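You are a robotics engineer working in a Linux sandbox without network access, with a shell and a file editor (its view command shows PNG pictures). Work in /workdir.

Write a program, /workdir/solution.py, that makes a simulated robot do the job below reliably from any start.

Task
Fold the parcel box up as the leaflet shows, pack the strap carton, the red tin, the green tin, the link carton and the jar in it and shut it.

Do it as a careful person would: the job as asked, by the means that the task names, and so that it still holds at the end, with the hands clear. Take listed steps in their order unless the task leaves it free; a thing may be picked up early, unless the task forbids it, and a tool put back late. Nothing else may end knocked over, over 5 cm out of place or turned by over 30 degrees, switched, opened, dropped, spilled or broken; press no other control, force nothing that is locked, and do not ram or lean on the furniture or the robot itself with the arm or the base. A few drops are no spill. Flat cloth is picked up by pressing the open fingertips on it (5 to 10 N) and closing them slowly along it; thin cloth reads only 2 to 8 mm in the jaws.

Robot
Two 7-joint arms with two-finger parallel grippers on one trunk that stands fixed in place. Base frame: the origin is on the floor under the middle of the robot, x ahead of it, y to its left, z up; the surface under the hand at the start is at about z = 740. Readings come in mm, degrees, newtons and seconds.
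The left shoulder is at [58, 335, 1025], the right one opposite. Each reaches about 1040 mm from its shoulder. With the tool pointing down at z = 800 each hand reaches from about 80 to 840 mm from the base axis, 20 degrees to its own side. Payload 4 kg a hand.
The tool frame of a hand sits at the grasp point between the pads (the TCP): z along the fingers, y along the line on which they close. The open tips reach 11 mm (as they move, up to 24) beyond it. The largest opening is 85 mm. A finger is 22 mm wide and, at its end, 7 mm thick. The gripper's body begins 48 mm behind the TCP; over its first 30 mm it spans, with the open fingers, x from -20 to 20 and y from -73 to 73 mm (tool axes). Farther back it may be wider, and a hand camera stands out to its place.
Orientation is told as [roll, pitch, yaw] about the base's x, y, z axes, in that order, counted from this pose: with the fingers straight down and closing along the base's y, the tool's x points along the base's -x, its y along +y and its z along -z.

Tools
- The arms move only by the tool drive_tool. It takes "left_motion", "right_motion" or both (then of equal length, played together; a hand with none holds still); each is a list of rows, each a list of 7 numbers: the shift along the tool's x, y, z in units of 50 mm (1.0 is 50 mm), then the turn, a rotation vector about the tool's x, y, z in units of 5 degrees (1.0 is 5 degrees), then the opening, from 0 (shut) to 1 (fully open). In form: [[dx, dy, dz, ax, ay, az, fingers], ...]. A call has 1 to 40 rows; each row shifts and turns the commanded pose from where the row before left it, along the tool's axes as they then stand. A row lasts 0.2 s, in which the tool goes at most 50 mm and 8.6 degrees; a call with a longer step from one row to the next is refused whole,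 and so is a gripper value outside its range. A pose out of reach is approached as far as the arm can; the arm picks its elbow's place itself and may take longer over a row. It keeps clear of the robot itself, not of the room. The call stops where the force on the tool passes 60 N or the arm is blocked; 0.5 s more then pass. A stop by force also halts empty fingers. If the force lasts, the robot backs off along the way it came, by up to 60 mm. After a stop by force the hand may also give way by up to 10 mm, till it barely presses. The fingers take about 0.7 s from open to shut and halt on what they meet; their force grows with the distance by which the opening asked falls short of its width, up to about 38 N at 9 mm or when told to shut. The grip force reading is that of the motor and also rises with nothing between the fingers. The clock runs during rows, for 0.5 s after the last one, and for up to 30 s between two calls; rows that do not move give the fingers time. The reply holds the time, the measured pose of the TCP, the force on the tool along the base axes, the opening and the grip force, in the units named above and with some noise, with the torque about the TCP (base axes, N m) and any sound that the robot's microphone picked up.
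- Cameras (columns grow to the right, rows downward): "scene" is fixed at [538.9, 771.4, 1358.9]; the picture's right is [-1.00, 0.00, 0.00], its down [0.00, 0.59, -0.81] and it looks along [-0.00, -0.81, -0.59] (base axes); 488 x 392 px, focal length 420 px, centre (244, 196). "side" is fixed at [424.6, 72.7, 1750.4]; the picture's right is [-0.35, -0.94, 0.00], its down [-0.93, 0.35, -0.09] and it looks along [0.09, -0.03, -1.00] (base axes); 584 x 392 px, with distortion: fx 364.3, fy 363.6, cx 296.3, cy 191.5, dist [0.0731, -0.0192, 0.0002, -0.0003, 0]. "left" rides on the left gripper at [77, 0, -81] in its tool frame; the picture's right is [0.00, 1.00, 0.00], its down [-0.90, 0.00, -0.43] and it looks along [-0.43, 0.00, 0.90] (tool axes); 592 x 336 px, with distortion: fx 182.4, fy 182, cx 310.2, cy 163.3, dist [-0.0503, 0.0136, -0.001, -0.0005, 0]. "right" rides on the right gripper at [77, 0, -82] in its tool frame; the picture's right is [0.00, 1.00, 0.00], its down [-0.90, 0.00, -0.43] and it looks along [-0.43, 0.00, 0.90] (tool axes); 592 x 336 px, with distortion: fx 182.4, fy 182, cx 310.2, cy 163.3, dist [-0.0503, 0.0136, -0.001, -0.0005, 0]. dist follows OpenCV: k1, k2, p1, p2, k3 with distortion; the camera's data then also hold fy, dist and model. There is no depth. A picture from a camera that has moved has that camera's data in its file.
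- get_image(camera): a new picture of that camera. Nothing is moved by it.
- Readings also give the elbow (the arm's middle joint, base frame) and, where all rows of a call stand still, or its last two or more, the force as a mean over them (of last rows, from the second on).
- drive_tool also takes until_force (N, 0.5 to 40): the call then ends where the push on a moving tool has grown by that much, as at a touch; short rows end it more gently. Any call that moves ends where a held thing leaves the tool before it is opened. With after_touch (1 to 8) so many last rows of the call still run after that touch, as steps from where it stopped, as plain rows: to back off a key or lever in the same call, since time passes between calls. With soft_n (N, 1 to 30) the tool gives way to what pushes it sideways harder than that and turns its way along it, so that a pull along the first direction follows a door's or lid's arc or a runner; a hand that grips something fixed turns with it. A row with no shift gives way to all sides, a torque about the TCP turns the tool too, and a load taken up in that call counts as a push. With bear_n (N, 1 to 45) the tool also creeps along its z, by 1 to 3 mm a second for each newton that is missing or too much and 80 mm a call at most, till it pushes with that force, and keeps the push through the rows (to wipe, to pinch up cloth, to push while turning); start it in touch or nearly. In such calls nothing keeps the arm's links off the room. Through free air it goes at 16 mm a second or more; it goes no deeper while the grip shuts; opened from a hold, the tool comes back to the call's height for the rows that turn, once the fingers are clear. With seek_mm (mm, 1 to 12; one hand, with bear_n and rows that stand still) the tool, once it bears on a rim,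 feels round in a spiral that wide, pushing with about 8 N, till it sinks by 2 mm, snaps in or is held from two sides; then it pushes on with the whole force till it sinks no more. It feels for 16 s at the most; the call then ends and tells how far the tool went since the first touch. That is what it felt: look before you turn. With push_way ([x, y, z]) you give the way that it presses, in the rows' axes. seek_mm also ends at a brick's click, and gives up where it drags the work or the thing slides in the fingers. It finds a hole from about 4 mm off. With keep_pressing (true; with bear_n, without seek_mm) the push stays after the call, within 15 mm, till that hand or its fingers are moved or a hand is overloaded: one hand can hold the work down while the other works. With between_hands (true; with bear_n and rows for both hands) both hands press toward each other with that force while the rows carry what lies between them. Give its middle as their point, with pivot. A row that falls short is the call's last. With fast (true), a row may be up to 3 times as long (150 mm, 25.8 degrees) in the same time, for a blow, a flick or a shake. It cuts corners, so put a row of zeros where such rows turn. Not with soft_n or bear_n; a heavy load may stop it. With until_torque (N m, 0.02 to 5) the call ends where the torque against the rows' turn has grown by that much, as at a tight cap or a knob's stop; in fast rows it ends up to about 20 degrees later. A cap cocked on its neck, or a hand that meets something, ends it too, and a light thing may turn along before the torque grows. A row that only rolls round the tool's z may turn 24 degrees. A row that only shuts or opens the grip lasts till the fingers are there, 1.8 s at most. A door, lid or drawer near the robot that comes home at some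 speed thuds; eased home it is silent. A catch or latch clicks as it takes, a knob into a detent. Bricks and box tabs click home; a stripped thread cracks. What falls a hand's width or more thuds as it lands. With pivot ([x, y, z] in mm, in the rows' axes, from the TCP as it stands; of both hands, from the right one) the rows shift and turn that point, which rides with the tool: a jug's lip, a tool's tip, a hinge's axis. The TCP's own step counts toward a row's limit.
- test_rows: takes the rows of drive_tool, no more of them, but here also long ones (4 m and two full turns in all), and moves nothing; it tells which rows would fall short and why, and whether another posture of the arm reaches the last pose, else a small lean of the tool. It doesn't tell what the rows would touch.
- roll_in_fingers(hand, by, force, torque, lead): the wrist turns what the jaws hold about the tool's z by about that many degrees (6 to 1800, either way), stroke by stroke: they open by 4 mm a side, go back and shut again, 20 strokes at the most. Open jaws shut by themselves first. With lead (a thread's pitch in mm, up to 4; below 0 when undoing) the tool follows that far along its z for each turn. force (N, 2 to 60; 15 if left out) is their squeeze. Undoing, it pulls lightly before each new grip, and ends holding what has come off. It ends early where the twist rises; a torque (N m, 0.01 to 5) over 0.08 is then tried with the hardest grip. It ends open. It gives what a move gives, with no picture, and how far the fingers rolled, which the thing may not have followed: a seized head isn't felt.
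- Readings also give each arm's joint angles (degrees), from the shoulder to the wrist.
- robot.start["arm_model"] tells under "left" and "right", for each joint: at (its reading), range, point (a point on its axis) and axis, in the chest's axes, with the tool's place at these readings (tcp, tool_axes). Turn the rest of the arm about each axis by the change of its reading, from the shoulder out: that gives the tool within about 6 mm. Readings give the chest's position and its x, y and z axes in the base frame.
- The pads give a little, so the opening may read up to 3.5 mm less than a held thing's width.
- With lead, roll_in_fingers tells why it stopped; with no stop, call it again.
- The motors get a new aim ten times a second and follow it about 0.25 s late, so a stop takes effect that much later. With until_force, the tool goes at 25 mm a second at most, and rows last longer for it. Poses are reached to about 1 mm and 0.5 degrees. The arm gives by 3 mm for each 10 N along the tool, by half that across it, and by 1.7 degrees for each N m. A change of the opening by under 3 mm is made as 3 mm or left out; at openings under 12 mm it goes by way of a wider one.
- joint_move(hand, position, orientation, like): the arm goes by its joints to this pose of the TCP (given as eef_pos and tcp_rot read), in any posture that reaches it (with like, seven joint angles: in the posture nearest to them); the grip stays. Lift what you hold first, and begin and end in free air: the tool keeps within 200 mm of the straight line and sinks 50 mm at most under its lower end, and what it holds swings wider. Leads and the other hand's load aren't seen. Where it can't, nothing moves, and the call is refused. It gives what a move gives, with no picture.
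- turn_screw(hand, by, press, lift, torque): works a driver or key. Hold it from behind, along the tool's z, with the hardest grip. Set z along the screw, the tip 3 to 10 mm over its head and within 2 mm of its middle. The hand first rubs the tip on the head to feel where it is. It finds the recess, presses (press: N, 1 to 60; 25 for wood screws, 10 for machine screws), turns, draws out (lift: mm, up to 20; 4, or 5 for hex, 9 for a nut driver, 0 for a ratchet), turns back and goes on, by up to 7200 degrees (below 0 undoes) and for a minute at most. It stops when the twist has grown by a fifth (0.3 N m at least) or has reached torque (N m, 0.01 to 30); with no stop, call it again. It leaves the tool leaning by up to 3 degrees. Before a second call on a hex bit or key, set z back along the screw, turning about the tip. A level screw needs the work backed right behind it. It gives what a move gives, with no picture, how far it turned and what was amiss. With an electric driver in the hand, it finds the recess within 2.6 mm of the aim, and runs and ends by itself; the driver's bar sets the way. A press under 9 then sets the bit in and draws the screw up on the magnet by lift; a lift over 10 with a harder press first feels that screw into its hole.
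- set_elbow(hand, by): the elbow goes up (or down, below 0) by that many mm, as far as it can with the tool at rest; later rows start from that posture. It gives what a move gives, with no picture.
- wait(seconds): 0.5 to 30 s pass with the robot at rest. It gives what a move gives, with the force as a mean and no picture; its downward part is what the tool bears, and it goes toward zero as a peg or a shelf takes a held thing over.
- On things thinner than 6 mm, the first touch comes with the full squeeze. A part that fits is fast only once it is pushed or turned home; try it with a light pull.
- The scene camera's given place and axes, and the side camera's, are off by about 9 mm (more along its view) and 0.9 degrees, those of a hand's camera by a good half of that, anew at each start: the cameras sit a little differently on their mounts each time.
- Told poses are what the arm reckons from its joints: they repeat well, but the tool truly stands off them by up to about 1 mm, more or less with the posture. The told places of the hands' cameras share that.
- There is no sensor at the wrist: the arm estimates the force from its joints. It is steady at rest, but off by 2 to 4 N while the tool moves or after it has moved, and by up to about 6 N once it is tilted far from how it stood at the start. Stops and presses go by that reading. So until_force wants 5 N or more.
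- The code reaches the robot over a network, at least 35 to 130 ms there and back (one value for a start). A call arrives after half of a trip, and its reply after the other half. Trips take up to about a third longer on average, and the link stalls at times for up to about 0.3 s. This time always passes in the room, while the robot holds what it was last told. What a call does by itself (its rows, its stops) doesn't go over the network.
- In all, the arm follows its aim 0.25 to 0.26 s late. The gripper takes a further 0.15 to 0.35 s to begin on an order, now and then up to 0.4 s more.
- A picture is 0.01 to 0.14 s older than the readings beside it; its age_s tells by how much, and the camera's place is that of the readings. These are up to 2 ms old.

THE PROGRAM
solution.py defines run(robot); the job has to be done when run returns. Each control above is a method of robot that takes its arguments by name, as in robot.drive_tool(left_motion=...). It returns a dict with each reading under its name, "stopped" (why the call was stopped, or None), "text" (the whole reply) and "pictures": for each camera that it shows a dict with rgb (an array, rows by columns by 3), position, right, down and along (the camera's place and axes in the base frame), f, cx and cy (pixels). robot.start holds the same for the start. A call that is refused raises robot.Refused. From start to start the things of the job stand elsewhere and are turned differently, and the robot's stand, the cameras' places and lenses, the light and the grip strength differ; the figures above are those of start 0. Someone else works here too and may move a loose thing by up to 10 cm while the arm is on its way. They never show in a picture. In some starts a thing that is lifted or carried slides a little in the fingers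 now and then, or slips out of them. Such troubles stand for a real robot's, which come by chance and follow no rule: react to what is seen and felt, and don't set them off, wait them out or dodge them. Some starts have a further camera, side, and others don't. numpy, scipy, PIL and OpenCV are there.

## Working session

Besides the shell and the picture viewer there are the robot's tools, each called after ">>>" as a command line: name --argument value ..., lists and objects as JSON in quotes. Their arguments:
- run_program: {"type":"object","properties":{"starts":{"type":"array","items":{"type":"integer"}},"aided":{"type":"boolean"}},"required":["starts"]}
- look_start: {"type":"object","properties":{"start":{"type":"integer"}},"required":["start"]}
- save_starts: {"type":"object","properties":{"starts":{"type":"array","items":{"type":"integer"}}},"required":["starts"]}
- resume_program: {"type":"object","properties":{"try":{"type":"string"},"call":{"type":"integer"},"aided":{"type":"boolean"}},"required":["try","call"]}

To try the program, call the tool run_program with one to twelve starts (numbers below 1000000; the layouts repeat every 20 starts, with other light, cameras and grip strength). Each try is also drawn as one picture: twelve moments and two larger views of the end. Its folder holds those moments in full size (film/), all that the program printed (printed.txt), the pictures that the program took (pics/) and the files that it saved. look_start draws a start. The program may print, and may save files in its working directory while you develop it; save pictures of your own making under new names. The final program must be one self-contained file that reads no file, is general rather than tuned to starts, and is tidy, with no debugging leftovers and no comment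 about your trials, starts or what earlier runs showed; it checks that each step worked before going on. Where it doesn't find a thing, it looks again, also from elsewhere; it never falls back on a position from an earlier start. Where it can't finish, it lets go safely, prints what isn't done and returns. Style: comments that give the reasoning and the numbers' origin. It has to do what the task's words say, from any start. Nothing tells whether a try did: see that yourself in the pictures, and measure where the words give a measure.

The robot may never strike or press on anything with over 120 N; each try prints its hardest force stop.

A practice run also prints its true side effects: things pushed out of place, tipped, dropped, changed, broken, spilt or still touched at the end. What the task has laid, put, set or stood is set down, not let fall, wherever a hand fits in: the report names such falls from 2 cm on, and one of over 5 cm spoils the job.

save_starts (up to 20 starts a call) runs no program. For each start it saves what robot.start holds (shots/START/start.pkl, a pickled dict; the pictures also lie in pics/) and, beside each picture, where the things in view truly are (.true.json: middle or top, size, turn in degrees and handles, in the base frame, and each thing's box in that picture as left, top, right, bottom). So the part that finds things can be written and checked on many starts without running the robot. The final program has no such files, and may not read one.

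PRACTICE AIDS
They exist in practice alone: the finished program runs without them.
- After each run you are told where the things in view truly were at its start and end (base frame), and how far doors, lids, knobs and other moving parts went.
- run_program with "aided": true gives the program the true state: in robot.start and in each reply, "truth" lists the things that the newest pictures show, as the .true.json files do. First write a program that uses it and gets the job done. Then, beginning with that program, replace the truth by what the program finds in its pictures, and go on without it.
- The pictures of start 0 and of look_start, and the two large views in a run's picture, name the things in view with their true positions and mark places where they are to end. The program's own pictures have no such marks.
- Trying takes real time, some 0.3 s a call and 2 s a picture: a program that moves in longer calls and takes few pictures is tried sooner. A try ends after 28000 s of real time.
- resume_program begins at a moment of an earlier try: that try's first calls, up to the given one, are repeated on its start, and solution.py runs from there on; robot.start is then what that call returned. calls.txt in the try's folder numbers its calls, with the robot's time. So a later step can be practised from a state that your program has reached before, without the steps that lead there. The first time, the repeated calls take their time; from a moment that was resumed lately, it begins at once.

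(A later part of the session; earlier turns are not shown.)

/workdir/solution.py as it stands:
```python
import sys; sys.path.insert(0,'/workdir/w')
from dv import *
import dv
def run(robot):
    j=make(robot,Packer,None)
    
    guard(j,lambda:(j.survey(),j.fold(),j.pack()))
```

>>> run_program --starts '[52,53,54,55,56,57,58,59]' --aided true

```text
start 52: the program ran to its end; ended at 1227 s after 504 calls; force stops 0; side effects: none; picture: runs/102_start52/film.png
truly, at the start (base frame, mm): parcel box middle [468.0, -69.0, 741.0], turned -103.0 degrees; strap carton middle [521.0, 269.0, 749.0], turned -131.0 degrees; parcel box inside top [470.0, -69.0, 743.0], turned -103.0 degrees; red tin middle [356.0, 176.0, 752.0], turned 164.0 degrees; green tin middle [452.0, -285.0, 752.0], turned -27.0 degrees; link carton middle [545.0, -328.0, 749.0], turned 117.0 degrees; jar middle [733.0, -259.0, 754.0], turned 27.0 degrees; parcel box left side middle [498.0, 56.0, 741.0], turned to 0.0 degrees (shut 90.0, open 0.0); parcel box left back ear middle [585.0, 35.0, 741.0], turned to 0.0 degrees (shut 90.0, open 0.0); parcel box left front ear middle [407.0, 77.0, 741.0], turned to -0.0 degrees (shut 90.0, open 0.0); parcel box left lid wing middle [669.0, 5.0, 741.0], turned to 0.0 degrees (shut 90.0, open 0.0); parcel box right back ear middle [526.0, -214.0, 741.0], turned to 0.0 degrees (shut 90.0, open 0.0); parcel box back wall middle [556.0, -90.0, 741.0], turned to -0.0 degrees (shut 90.0, open 0.0); parcel box front wall middle [380.0, -48.0, 741.0], turned to -0.0 degrees (shut 90.0, open 0.0); parcel box right lid wing middle [615.0, -225.0, 741.0], turned to 0.0 degrees (shut 90.0, open 0.0); parcel box right side middle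 [439.0, -194.0, 741.0], turned to 0.0 degrees (shut 90.0, open 0.0)
truly, at the end (base frame, mm): parcel box middle [420.0, -10.0, 741.0], turned -89.0 degrees; strap carton middle [397.0, 29.0, 752.0], turned 91.0 degrees; parcel box inside top [422.0, -10.0, 743.0], turned -89.0 degrees; red tin middle [445.0, 39.0, 755.0], turned -166.0 degrees; green tin middle [447.0, -61.0, 755.0], turned -26.0 degrees; link carton middle [396.0, -62.0, 752.0], turned -179.0 degrees; jar middle [454.0, -7.0, 757.0], turned 148.0 degrees; buckle strap middle [383.0, 463.0, 759.0], turned -90.0 degrees; tail strap middle [427.0, 461.0, 759.0], turned -90.0 degrees; strap rest middle [405.0, 460.0, 748.0], turned -90.0 degrees; sanding block middle [410.0, 590.0, 751.0], turned -10.0 degrees; dish middle [530.0, 425.0, 747.0], turned -90.0 degrees; deep steel case middle [522.0, 650.0, 768.0], turned -90.0 degrees; parcel box right side middle [422.0, -117.0, 763.0], turned to 89.7 degrees (shut 90.0, open 0.0); parcel box right lid wing middle [427.0, -112.0, 765.0], turned to 92.5 degrees (shut 90.0, open 0.0); watch leaflet middle [704.0, 630.0, 873.0], turned -90.0 degrees
truly, parts that move: parcel box left side turns from 90 (shut) to 0 (open) degrees: 0 at the start, 0 to 146.4 on the way, 89.7 at the end; parcel box left back ear turns from 90 (shut) to 0 (open) degrees: 0 at the start, -27.9 to 145.8 on the way, 89.3 at the end; parcel box left front ear turns from 90 (shut) to 0 (open) degrees: -0 at the start, -27.9 to 144 on the way, 89.5 at the end; parcel box left lid wing turns from 90 (shut) to 0 (open) degrees: 0 at the start, 0 to 156.5 on the way, 90.8 at the end; parcel box right back ear turns from 90 (shut) to 0 (open) degrees: 0 at the start, -41 to 142.6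 on the way, 89.3 at the end; parcel box back wall turns from 90 (shut) to 0 (open) degrees: -0 at the start, -0.2 to 50.3 on the way, 50.3 at the end; parcel box front wall turns from 90 (shut) to 0 (open) degrees: -0 at the start, -0.1 to 90.9 on the way, 89.3 at the end; parcel box right lid wing turns from 90 (shut) to 0 (open) degrees: 0 at the start, 0 to 159.2 on the way, 92.5 at the end

start 53: the program ran to its end; ended at 1205 s after 501 calls; force stops 0; side effects: none; picture: runs/102_start53/film.png
truly, at the start (base frame, mm): parcel box middle [447.0, 92.0, 741.0], turned -106.0 degrees; strap carton middle [428.0, 341.0, 749.0], turned 60.0 degrees; parcel box inside top [449.0, 91.0, 743.0], turned -106.0 degrees; red tin middle [657.0, 237.0, 752.0], turned -70.0 degrees; green tin middle [421.0, -151.0, 752.0], turned 57.0 degrees; link carton middle [337.0, -172.0, 749.0], turned -33.0 degrees; jar middle [465.0, -226.0, 754.0], turned 37.0 degrees; parcel box right back ear middle [498.0, -56.0, 741.0], turned to 0.0 degrees (shut 90.0, open 0.0); parcel box right side middle [411.0, -32.0, 741.0], turned to 0.0 degrees (shut 90.0, open 0.0); parcel box right lid wing middle [586.0, -71.0, 741.0], turned to 0.0 degrees (shut 90.0, open 0.0); parcel box left front ear middle [393.0, 240.0, 741.0], turned to -0.0 degrees (shut 90.0, open 0.0); parcel box right front ear middle [322.0, -6.0, 741.0], turned to -0.0 degrees (shut 90.0, open 0.0); parcel box left side middle [482.0, 215.0, 741.0], turned to 0.0 degrees (shut 90.0, open 0.0); parcel box front wall middle [360.0, 117.0, 741.0], turned to -0.0 degrees (shut 90.0, open 0.0); parcel box wall top middle [336.0, 124.0, 741.0], turned to -0.0 degrees (shut 90.0, open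 0.0); parcel box inner wall middle [312.0, 130.0, 741.0], turned to 0.0 degrees (shut 90.0, open 0.0)
truly, at the end (base frame, mm): parcel box middle [431.0, 17.0, 741.0], turned -90.0 degrees; strap carton middle [406.0, 57.0, 752.0], turned -91.0 degrees; parcel box inside top [432.0, 17.0, 743.0], turned -90.0 degrees; red tin middle [457.0, 66.0, 755.0], turned -55.0 degrees; green tin middle [458.0, -35.0, 755.0], turned 11.0 degrees; link carton middle [406.0, -34.0, 752.0], turned -1.0 degrees; jar middle [462.0, 19.0, 757.0], turned 112.0 degrees; tail strap middle [377.0, 511.0, 759.0], turned -90.0 degrees; buckle strap middle [333.0, 513.0, 759.0], turned -90.0 degrees; strap rest middle [355.0, 510.0, 748.0], turned -90.0 degrees; dish middle [480.0, 475.0, 747.0], turned -90.0 degrees; sanding block middle [360.0, 640.0, 751.0], turned -10.0 degrees; deep steel case middle [472.0, 700.0, 768.0], turned -90.0 degrees; parcel box left side middle [431.0, 124.0, 763.0], turned to 89.7 degrees (shut 90.0, open 0.0); parcel box left lid wing middle [436.0, 118.0, 766.0], turned to 91.9 degrees (shut 90.0, open 0.0); watch leaflet middle [653.0, 680.0, 873.0], turned -90.0 degrees
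truly, parts that move: parcel box right back ear turns from 90 (shut) to 0 (open) degrees: 0 at the start, -27.9 to 144 on the way, 89.3 at the end; parcel box right side turns from 90 (shut) to 0 (open) degrees: 0 at the start, 0 to 146.6 on the way, 89.7 at the end; parcel box right lid wing turns from 90 (shut) to 0 (open) degrees: 0 at the start, 0 to 153.3 on the way, 88.8 at the end; parcel box left front ear turns from 90 (shut) to 0 (open) degrees: -0 at the start, -27.9 to 142.1 on the way, 89.5 at the end; parcel box right front ear turns from 90 (shut) to 0 (open) degrees: -0 at the start, -27.9 to 142.7 on the way, 89.5 at the end; parcel box left side turns from 90 (shut) to 0 (open) degrees: 0 at the start, 0 to 146.6 on the way, 89.7 at the end; parcel box front wall turns from 90 (shut) to 0 (open) degrees: -0 at the start, -0 to 90.9 on the way, 89.3 at the end; parcel box wall top turns from 90 (shut) to 0 (open) degrees: -0 at the start, -0 to 98.8 on the way, 88.3 at the end

start 54: the program ran to its end; ended at 1229 s after 509 calls; force stops 0; side effects: none; picture: runs/102_start54/film.png
truly, at the start (base frame, mm): parcel box middle [450.0, 6.0, 741.0], turned -77.0 degrees; strap carton middle [335.0, 326.0, 749.0], turned 93.0 degrees; parcel box inside top [452.0, 7.0, 743.0], turned -77.0 degrees; red tin middle [504.0, 238.0, 752.0], turned -92.0 degrees; green tin middle [542.0, -335.0, 752.0], turned -51.0 degrees; link carton middle [437.0, -252.0, 749.0], turned -9.0 degrees; jar middle [436.0, -362.0, 754.0], turned -96.0 degrees; parcel box left back ear middle [510.0, 151.0, 741.0], turned to 0.0 degrees (shut 90.0, open 0.0); parcel box left lid wing middle [599.0, 161.0, 741.0], turned to 0.0 degrees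 (shut 90.0, open 0.0); parcel box left side middle [422.0, 131.0, 741.0], turned to 0.0 degrees (shut 90.0, open 0.0); parcel box back wall middle [539.0, 26.0, 741.0], turned to -0.0 degrees (shut 90.0, open 0.0); parcel box lid middle [622.0, 45.0, 741.0], turned to -0.0 degrees (shut 90.0, open 0.0); parcel box right side middle [478.0, -119.0, 741.0], turned to 0.0 degrees (shut 90.0, open 0.0); parcel box right back ear middle [566.0, -99.0, 741.0], turned to 0.0 degrees (shut 90.0, open 0.0); parcel box lid flap middle [701.0, 63.0, 741.0], turned to 0.0 degrees (shut 90.0, open 0.0); parcel box left front ear middle [331.0, 111.0, 741.0], turned to -0.0 degrees (shut 90.0, open 0.0)
truly, at the end (base frame, mm): parcel box middle [418.0, 10.0, 741.0], turned -89.0 degrees; strap carton middle [394.0, 49.0, 752.0], turned 92.0 degrees; parcel box inside top [420.0, 11.0, 743.0], turned -89.0 degrees; red tin middle [441.0, 61.0, 755.0], turned -76.0 degrees; green tin middle [445.0, -40.0, 755.0], turned -50.0 degrees; link carton middle [394.0, -43.0, 752.0], turned 2.0 degrees; jar middle [451.0, 11.0, 757.0], turned -5.0 degrees; tail strap middle [377.0, 461.0, 759.0], turned -90.0 degrees; buckle strap middle [333.0, 463.0, 759.0], turned -90.0 degrees; strap rest middle [355.0, 460.0, 748.0], turned -90.0 degrees; dish middle [480.0, 425.0, 747.0], turned -90.0 degrees; sanding block middle [360.0, 590.0, 751.0], turned -10.0 degrees; deep steel case middle [472.0, 650.0, 768.0], turned -90.0 degrees; watch leaflet middle [653.0, 630.0, 873.0], turned -90.0 degrees; parcel box left side middle [416.0, 117.0, 763.0], turned to 89.6 degrees (shut 90.0, open 0.0); parcel box left lid wing middle [420.0, 112.0, 766.0], turned to 91.7 degrees (shut 90.0, open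 0.0)
truly, parts that move: parcel box left back ear turns from 90 (shut) to 0 (open) degrees: 0 at the start, -45.5 to 142.9 on the way, 89.3 at the end; parcel box left lid wing turns from 90 (shut) to 0 (open) degrees: 0 at the start, 0 to 158.2 on the way, 91.7 at the end; parcel box left side turns from 90 (shut) to 0 (open) degrees: 0 at the start, 0 to 150.9 on the way, 89.6 at the end; parcel box back wall turns from 90 (shut) to 0 (open) degrees: -0 at the start, -0.2 to 87.2 on the way, 87.2 at the end; parcel box lid turns from 90 (shut) to 0 (open) degrees: -0 at the start, -0.1 to 94.6 on the way, 94.6 at the end; parcel box right side turns from 90 (shut) to 0 (open) degrees: 0 at the start, 0 to 146.6 on the way, 89.7 at the end; parcel box right back ear turns from 90 (shut) to 0 (open) degrees: 0 at the start, -27.9 to 142.3 on the way, 89.3 at the end; parcel box lid flap turns from 90 (shut) to 0 (open) degrees: 0 at the start, 0 to 120.4 on the way, 84.9 at the end

start 55: the program ran to its end; ended at 1241 s after 512 calls; force stops 0; side effects: none; picture: runs/102_start55/film.png
truly, at the start (base frame, mm): parcel box middle [437.0, 57.0, 741.0], turned -95.0 degrees; strap carton middle [599.0, 278.0, 749.0], turned -159.0 degrees; parcel box inside top [439.0, 56.0, 743.0], turned -95.0 degrees; red tin middle [541.0, 365.0, 752.0], turned 39.0 degrees; green tin middle [501.0, -251.0, 752.0], turned 13.0 degrees; link carton middle [364.0, -200.0, 749.0], turned -8.0 degrees; jar middle [454.0, -135.0, 754.0], turned 7.0 degrees; parcel box left back ear middle [539.0, 175.0, 741.0], turned to 0.0 degrees (shut 90.0, open 0.0); parcel box left side middle [450.0, 184.0, 741.0], turned to 0.0 degrees (shut 90.0,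 open 0.0); parcel box left lid wing middle [627.0, 157.0, 741.0], turned to 0.0 degrees (shut 90.0, open 0.0); parcel box left front ear middle [357.0, 193.0, 741.0], turned to -0.0 degrees (shut 90.0, open 0.0); parcel box back wall middle [528.0, 48.0, 741.0], turned to -0.0 degrees (shut 90.0, open 0.0); parcel box lid middle [613.0, 40.0, 741.0], turned to -0.0 degrees (shut 90.0, open 0.0); parcel box front wall middle [347.0, 65.0, 741.0], turned to -0.0 degrees (shut 90.0, open 0.0); parcel box right back ear middle [515.0, -79.0, 741.0], turned to 0.0 degrees (shut 90.0, open 0.0); parcel box wall top middle [322.0, 68.0, 741.0], turned to -0.0 degrees (shut 90.0, open 0.0)
truly, at the end (base frame, mm): parcel box middle [426.0, 21.0, 741.0], turned -88.0 degrees; parcel box inside top [428.0, 21.0, 743.0], turned -88.0 degrees; red tin middle [449.0, 72.0, 755.0], turned 42.0 degrees; green tin middle [453.0, -28.0, 755.0], turned 0.0 degrees; link carton middle [403.0, -33.0, 752.0], turned 2.0 degrees; jar middle [459.0, 23.0, 757.0], turned 25.0 degrees; tail strap middle [377.0, 511.0, 759.0], turned -90.0 degrees; buckle strap middle [333.0, 513.0, 759.0], turned -90.0 degrees; strap rest middle [355.0, 510.0, 748.0], turned -90.0 degrees; dish middle [480.0, 475.0, 747.0], turned -90.0 degrees; sanding block middle [360.0, 640.0, 751.0], turned -10.0 degrees; deep steel case middle [472.0, 700.0, 768.0], turned -90.0 degrees; parcel box left side middle [422.0, 127.0, 763.0], turned to 90.1 degrees (shut 90.0, open 0.0); parcel box left lid wing middle [427.0, 123.0, 765.0], turned to 91.2 degrees (shut 90.0, open 0.0); watch leaflet middle [653.0, 680.0, 873.0], turned -90.0 degrees; parcel box left front ear middle [357.0, 98.0, 763.0], turned to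 89.5 degrees (shut 90.0, open 0.0)
truly, parts that move: parcel box left back ear turns from 90 (shut) to 0 (open) degrees: 0 at the start, -45.6 to 145.6 on the way, 89.4 at the end; parcel box left side turns from 90 (shut) to 0 (open) degrees: 0 at the start, 0 to 151 on the way, 90.1 at the end; parcel box left lid wing turns from 90 (shut) to 0 (open) degrees: 0 at the start, 0 to 157.3 on the way, 91.2 at the end; parcel box left front ear turns from 90 (shut) to 0 (open) degrees: -0 at the start, -45.7 to 141.1 on the way, 89.5 at the end; parcel box back wall turns from 90 (shut) to 0 (open) degrees: -0 at the start, -0.2 to 87.3 on the way, 87.3 at the end; parcel box lid turns from 90 (shut) to 0 (open) degrees: -0 at the start, -0.1 to 95.5 on the way, 95.5 at the end; parcel box front wall turns from 90 (shut) to 0 (open) degrees: -0 at the start, -0.1 to 90.8 on the way, 89.3 at the end; parcel box right back ear turns from 90 (shut) to 0 (open) degrees: 0 at the start, -30.7 to 143.3 on the way, 89.3 at the end

start 56: the program ran to its end; ended at 1571 s after 711 calls; force stops 0; side effects: none; picture: runs/102_start56/film.png
truly, at the start (base frame, mm): parcel box middle [396.0, -111.0, 741.0], turned -93.0 degrees; strap carton middle [593.0, 120.0, 749.0], turned -16.0 degrees; parcel box inside top [398.0, -111.0, 743.0], turned -93.0 degrees; red tin middle [323.0, 144.0, 752.0], turned -86.0 degrees; green tin middle [393.0, -338.0, 752.0], turned 118.0 degrees; link carton middle [449.0, -463.0, 749.0], turned -152.0 degrees; jar middle [320.0, -365.0, 754.0], turned -18.0 degrees; parcel box left side middle [402.0, 17.0, 741.0], turned to 0.0 degrees (shut 90.0, open 0.0); parcel box left front ear middle [309.0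, 21.0, 741.0], turned to -0.0 degrees (shut 90.0, open 0.0); parcel box left back ear middle [492.0, 13.0, 741.0], turned to 0.0 degrees (shut 90.0, open 0.0); parcel box front wall middle [305.0, -107.0, 741.0], turned to -0.0 degrees (shut 90.0, open 0.0); parcel box wall top middle [281.0, -106.0, 741.0], turned to -0.0 degrees (shut 90.0, open 0.0); parcel box inner wall middle [256.0, -105.0, 741.0], turned to -0.0 degrees (shut 90.0, open 0.0); parcel box back wall middle [487.0, -115.0, 741.0], turned to -0.0 degrees (shut 90.0, open 0.0); parcel box left lid wing middle [580.0, -1.0, 741.0], turned to 0.0 degrees (shut 90.0, open 0.0); parcel box lid middle [572.0, -119.0, 741.0], turned to -0.0 degrees (shut 90.0, open 0.0)
truly, at the end (base frame, mm): parcel box middle [420.0, -98.0, 741.0], turned -90.0 degrees; strap carton middle [395.0, -58.0, 752.0], turned -89.0 degrees; parcel box inside top [422.0, -98.0, 743.0], turned -90.0 degrees; red tin middle [446.0, -48.0, 755.0], turned -55.0 degrees; green tin middle [438.0, -179.0, 770.0], turned 129.0 degrees; link carton middle [449.0, -463.0, 749.0], turned -152.0 degrees; jar middle [320.0, -365.0, 754.0], turned -18.0 degrees; tail strap middle [377.0, 361.0, 759.0], turned -90.0 degrees; sanding block middle [360.0, 490.0, 751.0], turned -10.0 degrees; buckle strap middle [333.0, 363.0, 759.0], turned -90.0 degrees; strap rest middle [355.0, 360.0, 748.0], turned -90.0 degrees; deep steel case middle [472.0, 550.0, 768.0], turned -90.0 degrees; dish middle [480.0, 325.0, 747.0], turned -90.0 degrees; parcel box right side middle [420.0, -205.0, 763.0], turned to 89.1 degrees (shut 90.0, open 0.0); watch leaflet middle [654.0, 530.0, 873.0], turned -90.0 degrees; parcel box right lid wing middle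 [559.0, -198.0, 828.0], turned to 93.9 degrees (shut 90.0, open 0.0)
truly, parts that move: parcel box left side turns from 90 (shut) to 0 (open) degrees: 0 at the start, 0 to 147.5 on the way, 89.1 at the end; parcel box left front ear turns from 90 (shut) to 0 (open) degrees: -0 at the start, -31.6 to 138.9 on the way, 89.5 at the end; parcel box left back ear turns from 90 (shut) to 0 (open) degrees: 0 at the start, -31.6 to 144.6 on the way, 85 at the end; parcel box front wall turns from 90 (shut) to 0 (open) degrees: -0 at the start, -0.1 to 91.6 on the way, 89.3 at the end; parcel box wall top turns from 90 (shut) to 0 (open) degrees: -0 at the start, -0 to 89.9 on the way, 87.8 at the end; parcel box inner wall turns from 90 (shut) to 0 (open) degrees: -0 at the start, -0 to 109.1 on the way, 91.3 at the end; parcel box back wall turns from 90 (shut) to 0 (open) degrees: -0 at the start, -0.2 to 43 on the way, 42.4 at the end; parcel box left lid wing turns from 90 (shut) to 0 (open) degrees: 0 at the start, 0 to 156.7 on the way, 92.3 at the end
packing the green tin: stopped in row 9 (right hand): the held thing left the tool; the commanded pose is now the measured one
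packing the green tin: it was not found
packing the green tin: it was not found
packing the green tin: it was not found
packing the green tin: it was not found
FAILED packing the green tin did not work

start 57: the program ran to its end; ended at 1261 s after 528 calls; force stops 0; side effects: none; picture: runs/102_start57/film.png
truly, at the start (base frame, mm): parcel box middle [428.0, 11.0, 741.0], turned -94.0 degrees; strap carton middle [389.0, 269.0, 749.0], turned -45.0 degrees; parcel box inside top [430.0, 11.0, 743.0], turned -94.0 degrees; red tin middle [250.0, 263.0, 752.0], turned -135.0 degrees; green tin middle [291.0, -189.0, 752.0], turned 27.0 degrees; link carton middle [473.0, -269.0, 749.0], turned -44.0 degrees; jar middle [443.0, -204.0, 754.0], turned -139.0 degrees; parcel box left side middle [436.0, 139.0, 741.0], turned to 0.0 degrees (shut 90.0, open 0.0); parcel box left back ear middle [526.0, 133.0, 741.0], turned to 0.0 degrees (shut 90.0, open 0.0); parcel box left front ear middle [344.0, 144.0, 741.0], turned to -0.0 degrees (shut 90.0, open 0.0); parcel box right back ear middle [510.0, -123.0, 741.0], turned to 0.0 degrees (shut 90.0, open 0.0); parcel box right side middle [420.0, -117.0, 741.0], turned to 0.0 degrees (shut 90.0, open 0.0); parcel box back wall middle [519.0, 5.0, 741.0], turned to -0.0 degrees (shut 90.0, open 0.0); parcel box front wall middle [337.0, 17.0, 741.0], turned to -0.0 degrees (shut 90.0, open 0.0); parcel box right lid wing middle [599.0, -119.0, 741.0], turned to 0.0 degrees (shut 90.0, open 0.0); parcel box wall top middle [313.0, 18.0, 741.0], turned to -0.0 degrees (shut 90.0, open 0.0)
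truly, at the end (base frame, mm): parcel box middle [425.0, -10.0, 741.0], turned -91.0 degrees; strap carton middle [402.0, 29.0, 752.0], turned -91.0 degrees; parcel box inside top [427.0, -10.0, 743.0], turned -91.0 degrees; red tin middle [453.0, 38.0, 755.0], turned -120.0 degrees; green tin middle [450.0, -61.0, 755.0], turned -4.0 degrees; link carton middle [397.0, -62.0, 752.0], turned -1.0 degrees; jar middle [457.0, -11.0, 757.0], turned -51.0 degrees; tail strap middle [327.0, 511.0, 759.0], turned -90.0 degrees; dish middle [430.0, 475.0, 747.0], turned -90.0 degrees; buckle strap middle [283.0, 513.0, 759.0], turned -90.0 degrees; strap rest middle [305.0, 510.0, 748.0], turned -90.0 degrees; sanding block middle [310.0, 640.0, 751.0], turned -10.0 degrees; watch leaflet middle [603.0, 680.0, 873.0], turned -90.0 degrees; parcel box right side middle [423.0, -117.0, 763.0], turned to 89.7 degrees (shut 90.0, open 0.0); parcel box right lid wing middle [428.0, -112.0, 766.0], turned to 92.3 degrees (shut 90.0, open 0.0); parcel box left side middle [427.0, 96.0, 763.0], turned to 90.0 degrees (shut 90.0, open 0.0)
truly, parts that move: parcel box left side turns from 90 (shut) to 0 (open) degrees: 0 at the start, 0 to 152.3 on the way, 90 at the end; parcel box left back ear turns from 90 (shut) to 0 (open) degrees: 0 at the start, -50.6 to 144.5 on the way, 89.3 at the end; parcel box left front ear turns from 90 (shut) to 0 (open) degrees: -0 at the start, -50.7 to 143.4 on the way, 89.5 at the end; parcel box right back ear turns from 90 (shut) to 0 (open) degrees: 0 at the start, -33.8 to 143.6 on the way, 89.3 at the end; parcel box right side turns from 90 (shut) to 0 (open) degrees: 0 at the start, 0 to 148 on the way, 89.7 at the end; parcel box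 back wall turns from 90 (shut) to 0 (open) degrees: -0 at the start, -0.2 to 50.3 on the way, 50.3 at the end; parcel box front wall turns from 90 (shut) to 0 (open) degrees: -0 at the start, -0.1 to 90.7 on the way, 89.3 at the end; parcel box right lid wing turns from 90 (shut) to 0 (open) degrees: 0 at the start, 0 to 159.5 on the way, 92.3 at the end
packing the strap carton: the fingers missed it

start 58: the program ran to its end; ended at 1427 s after 574 calls; force stops 0; side effects: none; picture: runs/102_start58/film.png
truly, at the start (base frame, mm): parcel box middle [413.0, 12.0, 741.0], turned -94.0 degrees; strap carton middle [520.0, 236.0, 749.0], turned 150.0 degrees; parcel box inside top [415.0, 12.0, 743.0], turned -94.0 degrees; red tin middle [411.0, 252.0, 752.0], turned 150.0 degrees; green tin middle [400.0, -180.0, 752.0], turned -93.0 degrees; link carton middle [390.0, -287.0, 749.0], turned -56.0 degrees; jar middle [548.0, -195.0, 754.0], turned 113.0 degrees; parcel box left back ear middle [513.0, 132.0, 741.0], turned to 0.0 degrees (shut 90.0, open 0.0); parcel box left side middle [423.0, 140.0, 741.0], turned to 0.0 degrees (shut 90.0, open 0.0); parcel box right back ear middle [493.0, -123.0, 741.0], turned to 0.0 degrees (shut 90.0, open 0.0); parcel box left lid wing middle [601.0, 116.0, 741.0], turned to 0.0 degrees (shut 90.0, open 0.0); parcel box right lid wing middle [583.0, -120.0, 741.0], turned to 0.0 degrees (shut 90.0, open 0.0); parcel box right side middle [404.0, -116.0, 741.0], turned to 0.0 degrees (shut 90.0, open 0.0); parcel box left front ear middle [331.0, 147.0, 741.0], turned to -0.0 degrees (shut 90.0, open 0.0); parcel box back wall middle [504.0, 5.0, 741.0], turned to -0.0 degrees (shut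 90.0, open 0.0); parcel box lid middle [589.0, -2.0, 741.0], turned to -0.0 degrees (shut 90.0, open 0.0)
truly, at the end (base frame, mm): parcel box middle [438.0, -14.0, 741.0], turned -88.0 degrees; strap carton middle [413.0, 25.0, 752.0], turned 93.0 degrees; parcel box inside top [440.0, -14.0, 743.0], turned -88.0 degrees; red tin middle [461.0, 37.0, 755.0], turned 167.0 degrees; green tin middle [465.0, -63.0, 755.0], turned -135.0 degrees; link carton middle [415.0, -66.0, 752.0], turned 3.0 degrees; jar middle [472.0, -12.0, 757.0], turned -169.0 degrees; tail strap middle [377.0, 511.0, 759.0], turned -90.0 degrees; buckle strap middle [333.0, 513.0, 759.0], turned -90.0 degrees; strap rest middle [355.0, 510.0, 748.0], turned -90.0 degrees; dish middle [480.0, 475.0, 747.0], turned -90.0 degrees; sanding block middle [360.0, 640.0, 751.0], turned -10.0 degrees; deep steel case middle [472.0, 700.0, 768.0], turned -90.0 degrees; watch leaflet middle [653.0, 680.0, 873.0], turned -90.0 degrees; parcel box right side middle [442.0, -121.0, 763.0], turned to 89.7 degrees (shut 90.0, open 0.0); parcel box right lid wing middle [447.0, -115.0, 765.0], turned to 93.1 degrees (shut 90.0, open 0.0)
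truly, parts that move: parcel box left back ear turns from 90 (shut) to 0 (open) degrees: 0 at the start, -43.6 to 143.9 on the way, 89.3 at the end; parcel box left side turns from 90 (shut) to 0 (open) degrees: 0 at the start, 0 to 150.4 on the way, 89.8 at the end; parcel box right back ear turns from 90 (shut) to 0 (open) degrees: 0 at the start, -44.7 to 144.3 on the way, 89.3 at the end; parcel box left lid wing turns from 90 (shut) to 0 (open) degrees: 0 at the start, 0 to 157.5 on the way, 91.6 at the end; parcel box right lid wing turns from 90 (shut) to 0 (open) degrees: 0 at the start, 0 to 160 on the way, 93.1 at the end; parcel box right side turns from 90 (shut) to 0 (open) degrees: 0 at the start, 0 to 150.7 on the way, 89.7 at the end; parcel box left front ear turns from 90 (shut) to 0 (open) degrees: -0 at the start, -43.6 to 142.4 on the way, 89.5 at the end; parcel box back wall turns from 90 (shut) to 0 (open) degrees: -0 at the start, -0.2 to 50.2 on the way, 50.2 at the end

start 59: the program ran to its end; ended at 1293 s after 532 calls; force stops 0; side effects: none; picture: runs/102_start59/film.png
truly, at the start (base frame, mm): parcel box middle [435.0, -125.0, 741.0], turned -79.0 degrees; strap carton middle [691.0, 123.0, 749.0], turned 96.0 degrees; parcel box inside top [437.0, -125.0, 743.0], turned -79.0 degrees; red tin middle [548.0, 149.0, 752.0], turned 99.0 degrees; green tin middle [593.0, -340.0, 752.0], turned 118.0 degrees; link carton middle [448.0, -445.0, 749.0], turned -126.0 degrees; jar middle [512.0, -373.0, 754.0], turned 35.0 degrees; parcel box left side middle [412.0, 0.0, 741.0], turned to 0.0 degrees (shut 90.0, open 0.0); parcel box left front ear middle [320.0, -17.0, 741.0], turned to -0.0 degrees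 (shut 90.0, open 0.0); parcel box left back ear middle [500.0, 17.0, 741.0], turned to 0.0 degrees (shut 90.0, open 0.0); parcel box front wall middle [346.0, -142.0, 741.0], turned to -0.0 degrees (shut 90.0, open 0.0); parcel box wall top middle [322.0, -147.0, 741.0], turned to -0.0 degrees (shut 90.0, open 0.0); parcel box inner wall middle [298.0, -151.0, 741.0], turned to -0.0 degrees (shut 90.0, open 0.0); parcel box back wall middle [524.0, -109.0, 741.0], turned to -0.0 degrees (shut 90.0, open 0.0); parcel box left lid wing middle [589.0, 24.0, 741.0], turned to 0.0 degrees (shut 90.0, open 0.0); parcel box right side middle [459.0, -251.0, 741.0], turned to 0.0 degrees (shut 90.0, open 0.0)
truly, at the end (base frame, mm): parcel box middle [430.0, -51.0, 741.0], turned -90.0 degrees; strap carton middle [406.0, -8.0, 752.0], turned 90.0 degrees; parcel box inside top [431.0, -51.0, 743.0], turned -90.0 degrees; red tin middle [456.0, -2.0, 755.0], turned 84.0 degrees; green tin middle [456.0, -102.0, 755.0], turned 118.0 degrees; link carton middle [403.0, -103.0, 752.0], turned -179.0 degrees; jar middle [461.0, -49.0, 757.0], turned 125.0 degrees; buckle strap middle [383.0, 363.0, 759.0], turned -90.0 degrees; sanding block middle [410.0, 490.0, 751.0], turned -10.0 degrees; tail strap middle [427.0, 361.0, 759.0], turned -90.0 degrees; strap rest middle [405.0, 360.0, 748.0], turned -90.0 degrees; deep steel case middle [522.0, 550.0, 768.0], turned -90.0 degrees; dish middle [530.0, 325.0, 747.0], turned -90.0 degrees; parcel box right side middle [430.0, -158.0, 763.0], turned to 89.8 degrees (shut 90.0, open 0.0); watch leaflet middle [703.0, 530.0, 873.0], turned -90.0 degrees; parcel box right lid wing middle [435.0, -152.0, 765.0], turned to 92.5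 degrees (shut 90.0, open 0.0)
truly, parts that move: parcel box left side turns from 90 (shut) to 0 (open) degrees: 0 at the start, 0 to 151.4 on the way, 90 at the end; parcel box left front ear turns from 90 (shut) to 0 (open) degrees: -0 at the start, -47.3 to 142.9 on the way, 89.5 at the end; parcel box left back ear turns from 90 (shut) to 0 (open) degrees: 0 at the start, -47.3 to 145.4 on the way, 89.4 at the end; parcel box front wall turns from 90 (shut) to 0 (open) degrees: -0 at the start, -0.1 to 90.7 on the way, 89.3 at the end; parcel box wall top turns from 90 (shut) to 0 (open) degrees: -0 at the start, -0 to 98.7 on the way, 89.3 at the end; parcel box inner wall turns from 90 (shut) to 0 (open) degrees: -0 at the start, -0 to 108.4 on the way, 89.8 at the end; parcel box back wall turns from 90 (shut) to 0 (open) degrees: -0 at the start, -0.3 to 50.3 on the way, 50.3 at the end; parcel box left lid wing turns from 90 (shut) to 0 (open) degrees: 0 at the start, 0 to 162.1 on the way, 94.5 at the end
```

```bash
cd /workdir/w; ./lq 102
```

```text
== /workdir/runs/102_start52
END 1226.5
== /workdir/runs/102_start53
STEP 14 call 385 t=948 packing the green tin []
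  inbox pic52 True off [3.3 4.4] 0 tilt 0
END 1205.1
== /workdir/runs/102_start54
END 1228.9
== /workdir/runs/102_start55
END 1241.0
== /workdir/runs/102_start56
STEP 14 call 386 t=928 packing the green tin []
   TXT 397 stopped in row 9 (right hand): the held thing left the tool; the commanded pose is now the measured one
 HITCH stopped in row 9 (right hand): the held thing left the tool; the commanded pose is now the measured one ['line 1470, in bring', 'line 1446, in carry', 'line 547, in fly']
  pic52 n402 share 1.00 box [419.9 -97.6] 270.8 err [0.4 0.1] -0.8
 RETRY 1
  inbox pic53 False off [32.1 -7.8] 0 tilt 51
 HITCH it was not found ['line 1489, in stow']
  pic85 n479 share 1.00 box [419.6 -97.7] 270.8 err [0.3 0.4] -0.8
 RETRY 2
  inbox pic86 False off [32.4 -7.5] 0 tilt 51
 HITCH it was not found ['line 1489, in stow']
  pic118 n556 share 1.00 box [420.1 -97.3] 270.8 err [ 0.7 -0.1] -0.8
 RETRY 3
  inbox pic119 False off [32.4 -7.8] 0 tilt 51
 HITCH it was not found ['line 1489, in stow']
  pic151 n635 share 1.00 box [419.9 -97.5] 270.8 err [0.5 0.1] -0.8
 RETRY 4
  inbox pic152 False off [32.5 -7.6] 0 tilt 51
 HITCH it was not found ['line 1489, in stow']
FAILED packing the green tin did not work
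END 1571.0
== /workdir/runs/102_start57
STEP 12 call 331 t=845 packing the strap carton []
 HITCH the fingers missed it ['line 1489, in stow']
  pic44 n358 share 1.00 box [422.9  -8.3] 269.7 err [-0.3  1.1] 0.3
 RETRY 1
  inbox pic45 False off [-259.9  -77.9] 47 tilt 0
END 1260.7
== /workdir/runs/102_start58
STEP 10 call 286 t=738 folding the flap []
  pic35 n312 share 1.00 box [423.4 -12.8] 272.8 err [-0.8 -0.4] -0.8 flap=0(0)
 RETRY 1
  pic41 n347 share 1.00 box [430.4 -13.7] 273.0 err [-0.8 -0.4] -0.0 flap=0(0)
 RETRY 2
END 1426.5
== /workdir/runs/102_start59
STEP 8 call 221 t=564 folding a wing [-1]
  pic31 n249 share 0.99 box [414.3 -48.1] 270.5 err [-0.1  0.7] -0.5 W-=7
 RETRY 1
END 1292.9
```

```bash
cd /workdir/w; ./mk 102_start58 10 "flaptrace(j)"; sed -i 's/    guard(j,\(.*\))$/    try: guard(j,\1)\n    except SystemExit: pass/' /workdir/solution.py; cat /workdir/solution.py; grep -H "held thing left" /workdir/runs/08[567]*/log.txt | grep HITCH | cut -c1-250
```

```text
STEP 10 call 286 t=738 folding the flap []
import sys; sys.path.insert(0,'/workdir/w')
from dv import *
import dv
def run(robot):
    j=make(robot,Packer,'/workdir/runs/102_start58/ck10.pkl')
    flaptrace(j)
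    try: guard(j,lambda:(j.fold(),j.pack()))
    except SystemExit: pass
/workdir/runs/087_start40/log.txt: HITCH stopped in row 6 (left hand): the held thing left the tool; the commanded pose is now the measured one ['File "/workdir/w/sol.py", line 1463, in bring', 'File "/workdir/w/sol.py", line 1439, in carry', 'File "
/workdir/runs/087_start42/log.txt: HITCH stopped in row 5 (right hand): the held thing left the tool; the commanded pose is now the measured one ['File "/workdir/w/sol.py", line 1463, in bring', 'File "/workdir/w/sol.py", line 1439, in carry', 'File 
/workdir/runs/087_start47/log.txt: HITCH stopped in row 4 (right hand): the held thing left the tool; the commanded pose is now the measured one ['File "/workdir/w/sol.py", line 1483, in stow', 'File "/workdir/w/sol.py", line 1463, in bring', 'File "
```

>>> resume_program --try "102_start58" --call 286 --aided true

```text
start 58: the program ran to its end; ended at 811 s after 73 calls; force stops 0; side effects: post lid is still touched; picture: runs/103_start58/film.png
truly, at the start (base frame, mm): parcel box middle [413.0, 12.0, 741.0], turned -94.0 degrees; strap carton middle [520.0, 236.0, 749.0], turned 150.0 degrees; parcel box inside top [415.0, 12.0, 743.0], turned -94.0 degrees; red tin middle [411.0, 252.0, 752.0], turned 150.0 degrees; green tin middle [400.0, -180.0, 752.0], turned -93.0 degrees; link carton middle [390.0, -287.0, 749.0], turned -56.0 degrees; jar middle [548.0, -195.0, 754.0], turned 113.0 degrees; parcel box left back ear middle [513.0, 132.0, 741.0], turned to 0.0 degrees (shut 90.0, open 0.0); parcel box left side middle [423.0, 140.0, 741.0], turned to 0.0 degrees (shut 90.0, open 0.0); parcel box right back ear middle [493.0, -123.0, 741.0], turned to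 0.0 degrees (shut 90.0, open 0.0); parcel box left lid wing middle [601.0, 116.0, 741.0], turned to 0.0 degrees (shut 90.0, open 0.0); parcel box right lid wing middle [583.0, -120.0, 741.0], turned to 0.0 degrees (shut 90.0, open 0.0); parcel box right side middle [404.0, -116.0, 741.0], turned to 0.0 degrees (shut 90.0, open 0.0); parcel box left front ear middle [331.0, 147.0, 741.0], turned to -0.0 degrees (shut 90.0, open 0.0); parcel box back wall middle [504.0, 5.0, 741.0], turned to -0.0 degrees (shut 90.0, open 0.0); parcel box lid middle [589.0, -2.0, 741.0], turned to -0.0 degrees (shut 90.0, open 0.0)
truly, at the end (base frame, mm): parcel box middle [423.0, -16.0, 742.0], turned -88.0 degrees; strap carton middle [520.0, 236.0, 749.0], turned 150.0 degrees; parcel box inside top [425.0, -16.0, 743.0], turned -88.0 degrees; red tin middle [411.0, 252.0, 752.0], turned 150.0 degrees; green tin middle [400.0, -180.0, 752.0], turned -93.0 degrees; link carton middle [390.0, -287.0, 749.0], turned -56.0 degrees; jar middle [548.0, -195.0, 754.0], turned 113.0 degrees; parcel box lid middle [600.0, -9.0, 741.0], turned to 0.2 degrees (shut 90.0, open 0.0); parcel box back wall middle [514.0, -12.0, 741.0], turned to -0.2 degrees (shut 90.0, open 0.0); parcel box right lid wing middle [606.0, -110.0, 757.0], turned to 94.4 degrees (shut 90.0, open 0.0); parcel box lid flap middle [681.0, -6.0, 741.0], turned to 0.1 degrees (shut 90.0, open 0.0); parcel box right back ear middle [495.0, -95.0, 763.0], turned to 84.4 degrees (shut 90.0, open 0.0); parcel box left back ear middle [488.0, 69.0, 763.0], turned to 84.5 degrees (shut 90.0, open 0.0); parcel box left lid wing middle [598.0, 92.0, 758.0], turned to 92.9 degrees (shut 90.0, open 0.0); parcel box right side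 middle [428.0, -122.0, 763.0], turned to 89.7 degrees (shut 90.0, open 0.0); parcel box left side middle [419.0, 91.0, 763.0], turned to 90.0 degrees (shut 90.0, open 0.0)
truly, parts that move: parcel box left back ear turns from 90 (shut) to 0 (open) degrees: 0 at the start, -43.6 to 143.9 on the way, 84.5 at the end; parcel box left side turns from 90 (shut) to 0 (open) degrees: 0 at the start, 0 to 150.4 on the way, 90 at the end; parcel box right back ear turns from 90 (shut) to 0 (open) degrees: 0 at the start, -44.7 to 144.3 on the way, 84.4 at the end; parcel box left lid wing turns from 90 (shut) to 0 (open) degrees: 0 at the start, 0 to 157.5 on the way, 92.9 at the end; parcel box right lid wing turns from 90 (shut) to 0 (open) degrees: 0 at the start, 0 to 160 on the way, 94.4 at the end; parcel box right side turns from 90 (shut) to 0 (open) degrees: 0 at the start, 0 to 150.7 on the way, 89.7 at the end; parcel box left front ear turns from 90 (shut) to 0 (open) degrees: -0 at the start, -43.6 to 142.4 on the way, 89.5 at the end; parcel box back wall turns from 90 (shut) to 0 (open) degrees: -0 at the start, -0.2 to 0.3 on the way, -0.2 at the end
```

```bash
cd /workdir/runs; cat $(ls -d [01]* | tail -1)/log.txt | sed 's/front=[0-9]* top=[0-9]*\( inner=[0-9]*\)\?//' | cut -c1-220
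```

```text
STEP 10 call 286 t=738 folding the flap []
  [ 59.1 277.7 130.5] n294 l[ 47.5 150.5   8. ] F[ -7.5 -15.1  38.6] r[ 58.5 276.4 132.4] F[-0.1 -1.2 -1.1] | [2.7 5.  2. ] -0.5 t0
  [ 60.1 283.9 110. ] n296 l[ 47.5 150.5   8. ] F[ -7.3 -14.9  37.9] r[ 60.1 282.2 110.1] F[ 1.5 -2.6 -0.2] | [2.7 5.  2. ] -0.5 t0
  [ 55. 298.  40.] n298 l[ 47.5 150.6   8. ] F[ -7.3 -14.8  38.4] r[ 55.3 296.6  41.2] F[-1.2 -0.4 -2.2] | [2.7 5.  2. ] -0.5 t0
  [ 55.  298.    6.5] n300 l[ 47.6 150.7   8. ] F[ -7.2 -14.7  38.4] r[ 54.8 295.8   7.5] F[1.4 0.3 0.1] | [2.7 5.  2. ] -0.5 t0
  [ 55.  298.    6.5] n302 l[ 47.6 150.7   8. ] F[ -7.2 -14.7  38.5] r[ 55.2 298.4   6.7] F[ 1.  -1.1  1. ] | [2.7 5.  2. ] -0.5 t0
  [ 55.  296.   -4.5] n304 l[ 47.6 150.9   8. ] F[ -6.9 -14.3  38. ] r[ 54.8 297.4   0. ] F[ 2.7 -1.8  5.9] | [2.7 5.  2. ] -0.5 t0
  [ 55.  270.   -4.5] n306 l[ 47.6 151.    8. ] F[ -6.9 -14.3  38.1] r[ 54.9 274.7   2.7] F[2.3 4.3 6.5] | [2.7 5.  2. ] -0.5 t0
  [ 55.  255.8  -3.5] n308 l[ 47.7 151.    8. ] F[ -6.8 -14.2  38.1] r[ 54.9 260.5   2.9] F[1.3 3.3 5.4] | [2.7 5.  2. ] -0.5 t0
  [ 55.  256.6   4.1] n310 l[ 47.6 150.9   7.9] F[ -6.7 -14.1  38.1] r[ 55.2 258.1   4.7] F[ 0.1 -0.5 -2.4] | [2.7 5.  2. ] -0.5 t0
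  [ 55.  257.2   6.7] n312 l[ 47.6 150.9   7.9] F[ -6.7 -14.1  38. ] r[ 55.4 258.4   7.4] F[ 0.7 -1.1 -2.9] | [2.7 5.  2. ] -0.5 t0
  [ 55.  257.7   8.6] n314 l[ 47.6 151.    7.9] F[ -6.7 -14.1  38. ] r[ 55.3 259.2   8.8] F[ 0.5 -1.1 -3.2] | [2.7 5.  2. ] -0.5 t0
  [ 55.  258.   10.5] n316 l[ 47.6 151.    7.9] F[ -6.7 -14.   38. ] r[ 55.  259.5  11.1] F[ 0.2 -1.4 -2.4] | [2.7 5.  2. ] -0.5 t0
  [ 55.  258.1  12.4] n318 l[ 47.7 151.1   7.9] F[ -6.6 -13.9  38. ] r[ 54.9 259.1  12.6] F[ 0.7 -2.  -2.3] | [2.7 5.  2. ] -0.5 t0
  [ 55.  258.   14.2] n320 l[ 47.7 151.1   7.9] F[ -6.6 -13.8  38. ] r[ 55.  260.   14.6] F[ 1.3 -2.3 -1.8] | [2.7 5.  2. ] -0.5 t0
  [ 55.  257.8  16. ] n322 l[ 47.7 151.2   7.9] F[ -6.5 -13.8  38. ] r[ 54.4 259.4  16.4] F[ 1.  -1.9 -1.7] | [2.7 5.  2. ] -0.5 t0
  [ 55.  257.5  17.6] n324 l[ 47.7 151.2   7.9] F[ -6.4 -13.7  37.9] r[ 55.2 258.6  17.5] F[ 0.7 -1.9 -1.5] | [2.7 5.  2. ] -0.5 t0
  [ 55.  257.   19.3] n326 l[ 47.7 151.3   7.9] F[ -6.4 -13.7  37.8] r[ 54.9 258.1  19.7] F[ 0.4 -2.1 -1.5] | [2.7 5.  2. ] -0.5 t0
  [ 55.  256.4  20.8] n328 l[ 47.7 151.3   7.9] F[ -6.4 -13.6  37.8] r[ 54.7 257.4  21.1] F[ 0.2 -1.5 -2.1] | [2.7 5.  2. ] -0.5 t0
  [ 55.  255.6  22.3] n330 l[ 47.8 151.3   7.9] F[ -6.3 -13.5  37.8] r[ 54.4 256.7  22.9] F[ 0.5 -2.6 -1.8] | [2.8 6.  2. ] -0.5 t0
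  [ 55.  254.7  23.6] n332 l[ 47.8 151.4   7.9] F[ -6.4 -13.4  37.8] r[ 54.5 256.2  24.4] F[ 0.7 -2.1 -1.9] | [2.8 6.  2. ] -0.5 t0
  [ 55.  276.   27.6] n335 l[ 48.  151.8   7.8] F[ -6.8 -13.3  38.1] r[ 55.7 277.2  27.3] F[ 1.2 -1.2  0.6] | [2.8 6.  2. ] -0.5 t0
  [ 55.  296.   19.6] n337 l[ 48.1 151.9   7.8] F[ -6.6 -13.1  38. ] r[ 54.9 296.6  19.3] F[-1.8 -1.7  0.7] | [2.8 6.  2. ] -0.5 t0
  [ 55.  290.    5.5] n339 l[ 48.1 151.9   7.8] F[ -6.4 -12.8  37.5] r[ 55.  291.4   5.6] F[-1.4 -1.   1.1] | [2.8 6.  2. ] -0.5 t0
  [ 55.  280.    6.5] n341 l[ 48.1 152.    7.8] F[ -6.5 -12.9  37.8] r[ 54.7 281.5   6.9] F[ 0.5 -1.6 -0.9] | [2.8 6.  2. ] -0.5 t0
  [ 55.  271.8  14.3] n343 l[ 48.1 152.    7.8] F[ -6.5 -12.9  37.8] r[ 54.9 272.8  14.7] F[ 0.6 -1.8 -1.6] | [2.8 6.  2. ] -0.5 t0
  [ 55.  259.6  20.9] n345 l[ 48.2 152.1   7.8] F[ -6.3 -12.7  37.7] r[ 54.7 261.1  21.5] F[ 0.8 -0.7 -1.3] | [2.8 6.  2. ] -0.5 t0
  [ 55.  245.5  27.2] n347 l[ 48.2 152.1   7.8] F[ -6.2 -12.6  37.6] r[ 54.7 247.   27.3] F[ 1.5 -1.  -0.7] | [3.8 5.9 2. ] -0.5 t0
  [ 55.  243.4  27. ] n349 l[ 48.2 152.2   7.8] F[ -6.2 -12.6  37.6] r[ 54.5 245.2  27.9] F[ 1.7 -0.4 -0.3] | [3.8 5.9 2. ] -0.5 t0
  [ 55.  241.3  26.6] n351 l[ 48.2 152.2   7.8] F[ -6.1 -12.6  37.6] r[ 53.9 242.7  26.9] F[1.6 0.2 0.7] | [3.8 5.9 2. ] -0.5 t0
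  [ 55.  239.3  26. ] n353 l[ 48.2 152.2   7.8] F[ -6.1 -12.4  37.5] r[ 54.2 240.5  26.6] F[ 1.2 -0.4  0. ] | [3.8 5.9 2. ] -0.5 t0
  [ 55.  237.3  25.3] n355 l[ 48.2 152.3   7.8] F[ -6.1 -12.4  37.6] r[ 54.3 238.5  25.4] F[ 1.2 -0.8  0.1] | [3.8 5.9 2. ] -0.5 t0
  [ 55.  235.4  24.4] n357 l[ 48.3 152.3   7.8] F[ -6.1 -12.4  37.5] r[ 54.4 236.5  25.1] F[ 1.3 -0.9 -0.7] | [3.8 5.9 2. ] -0.5 t0
```

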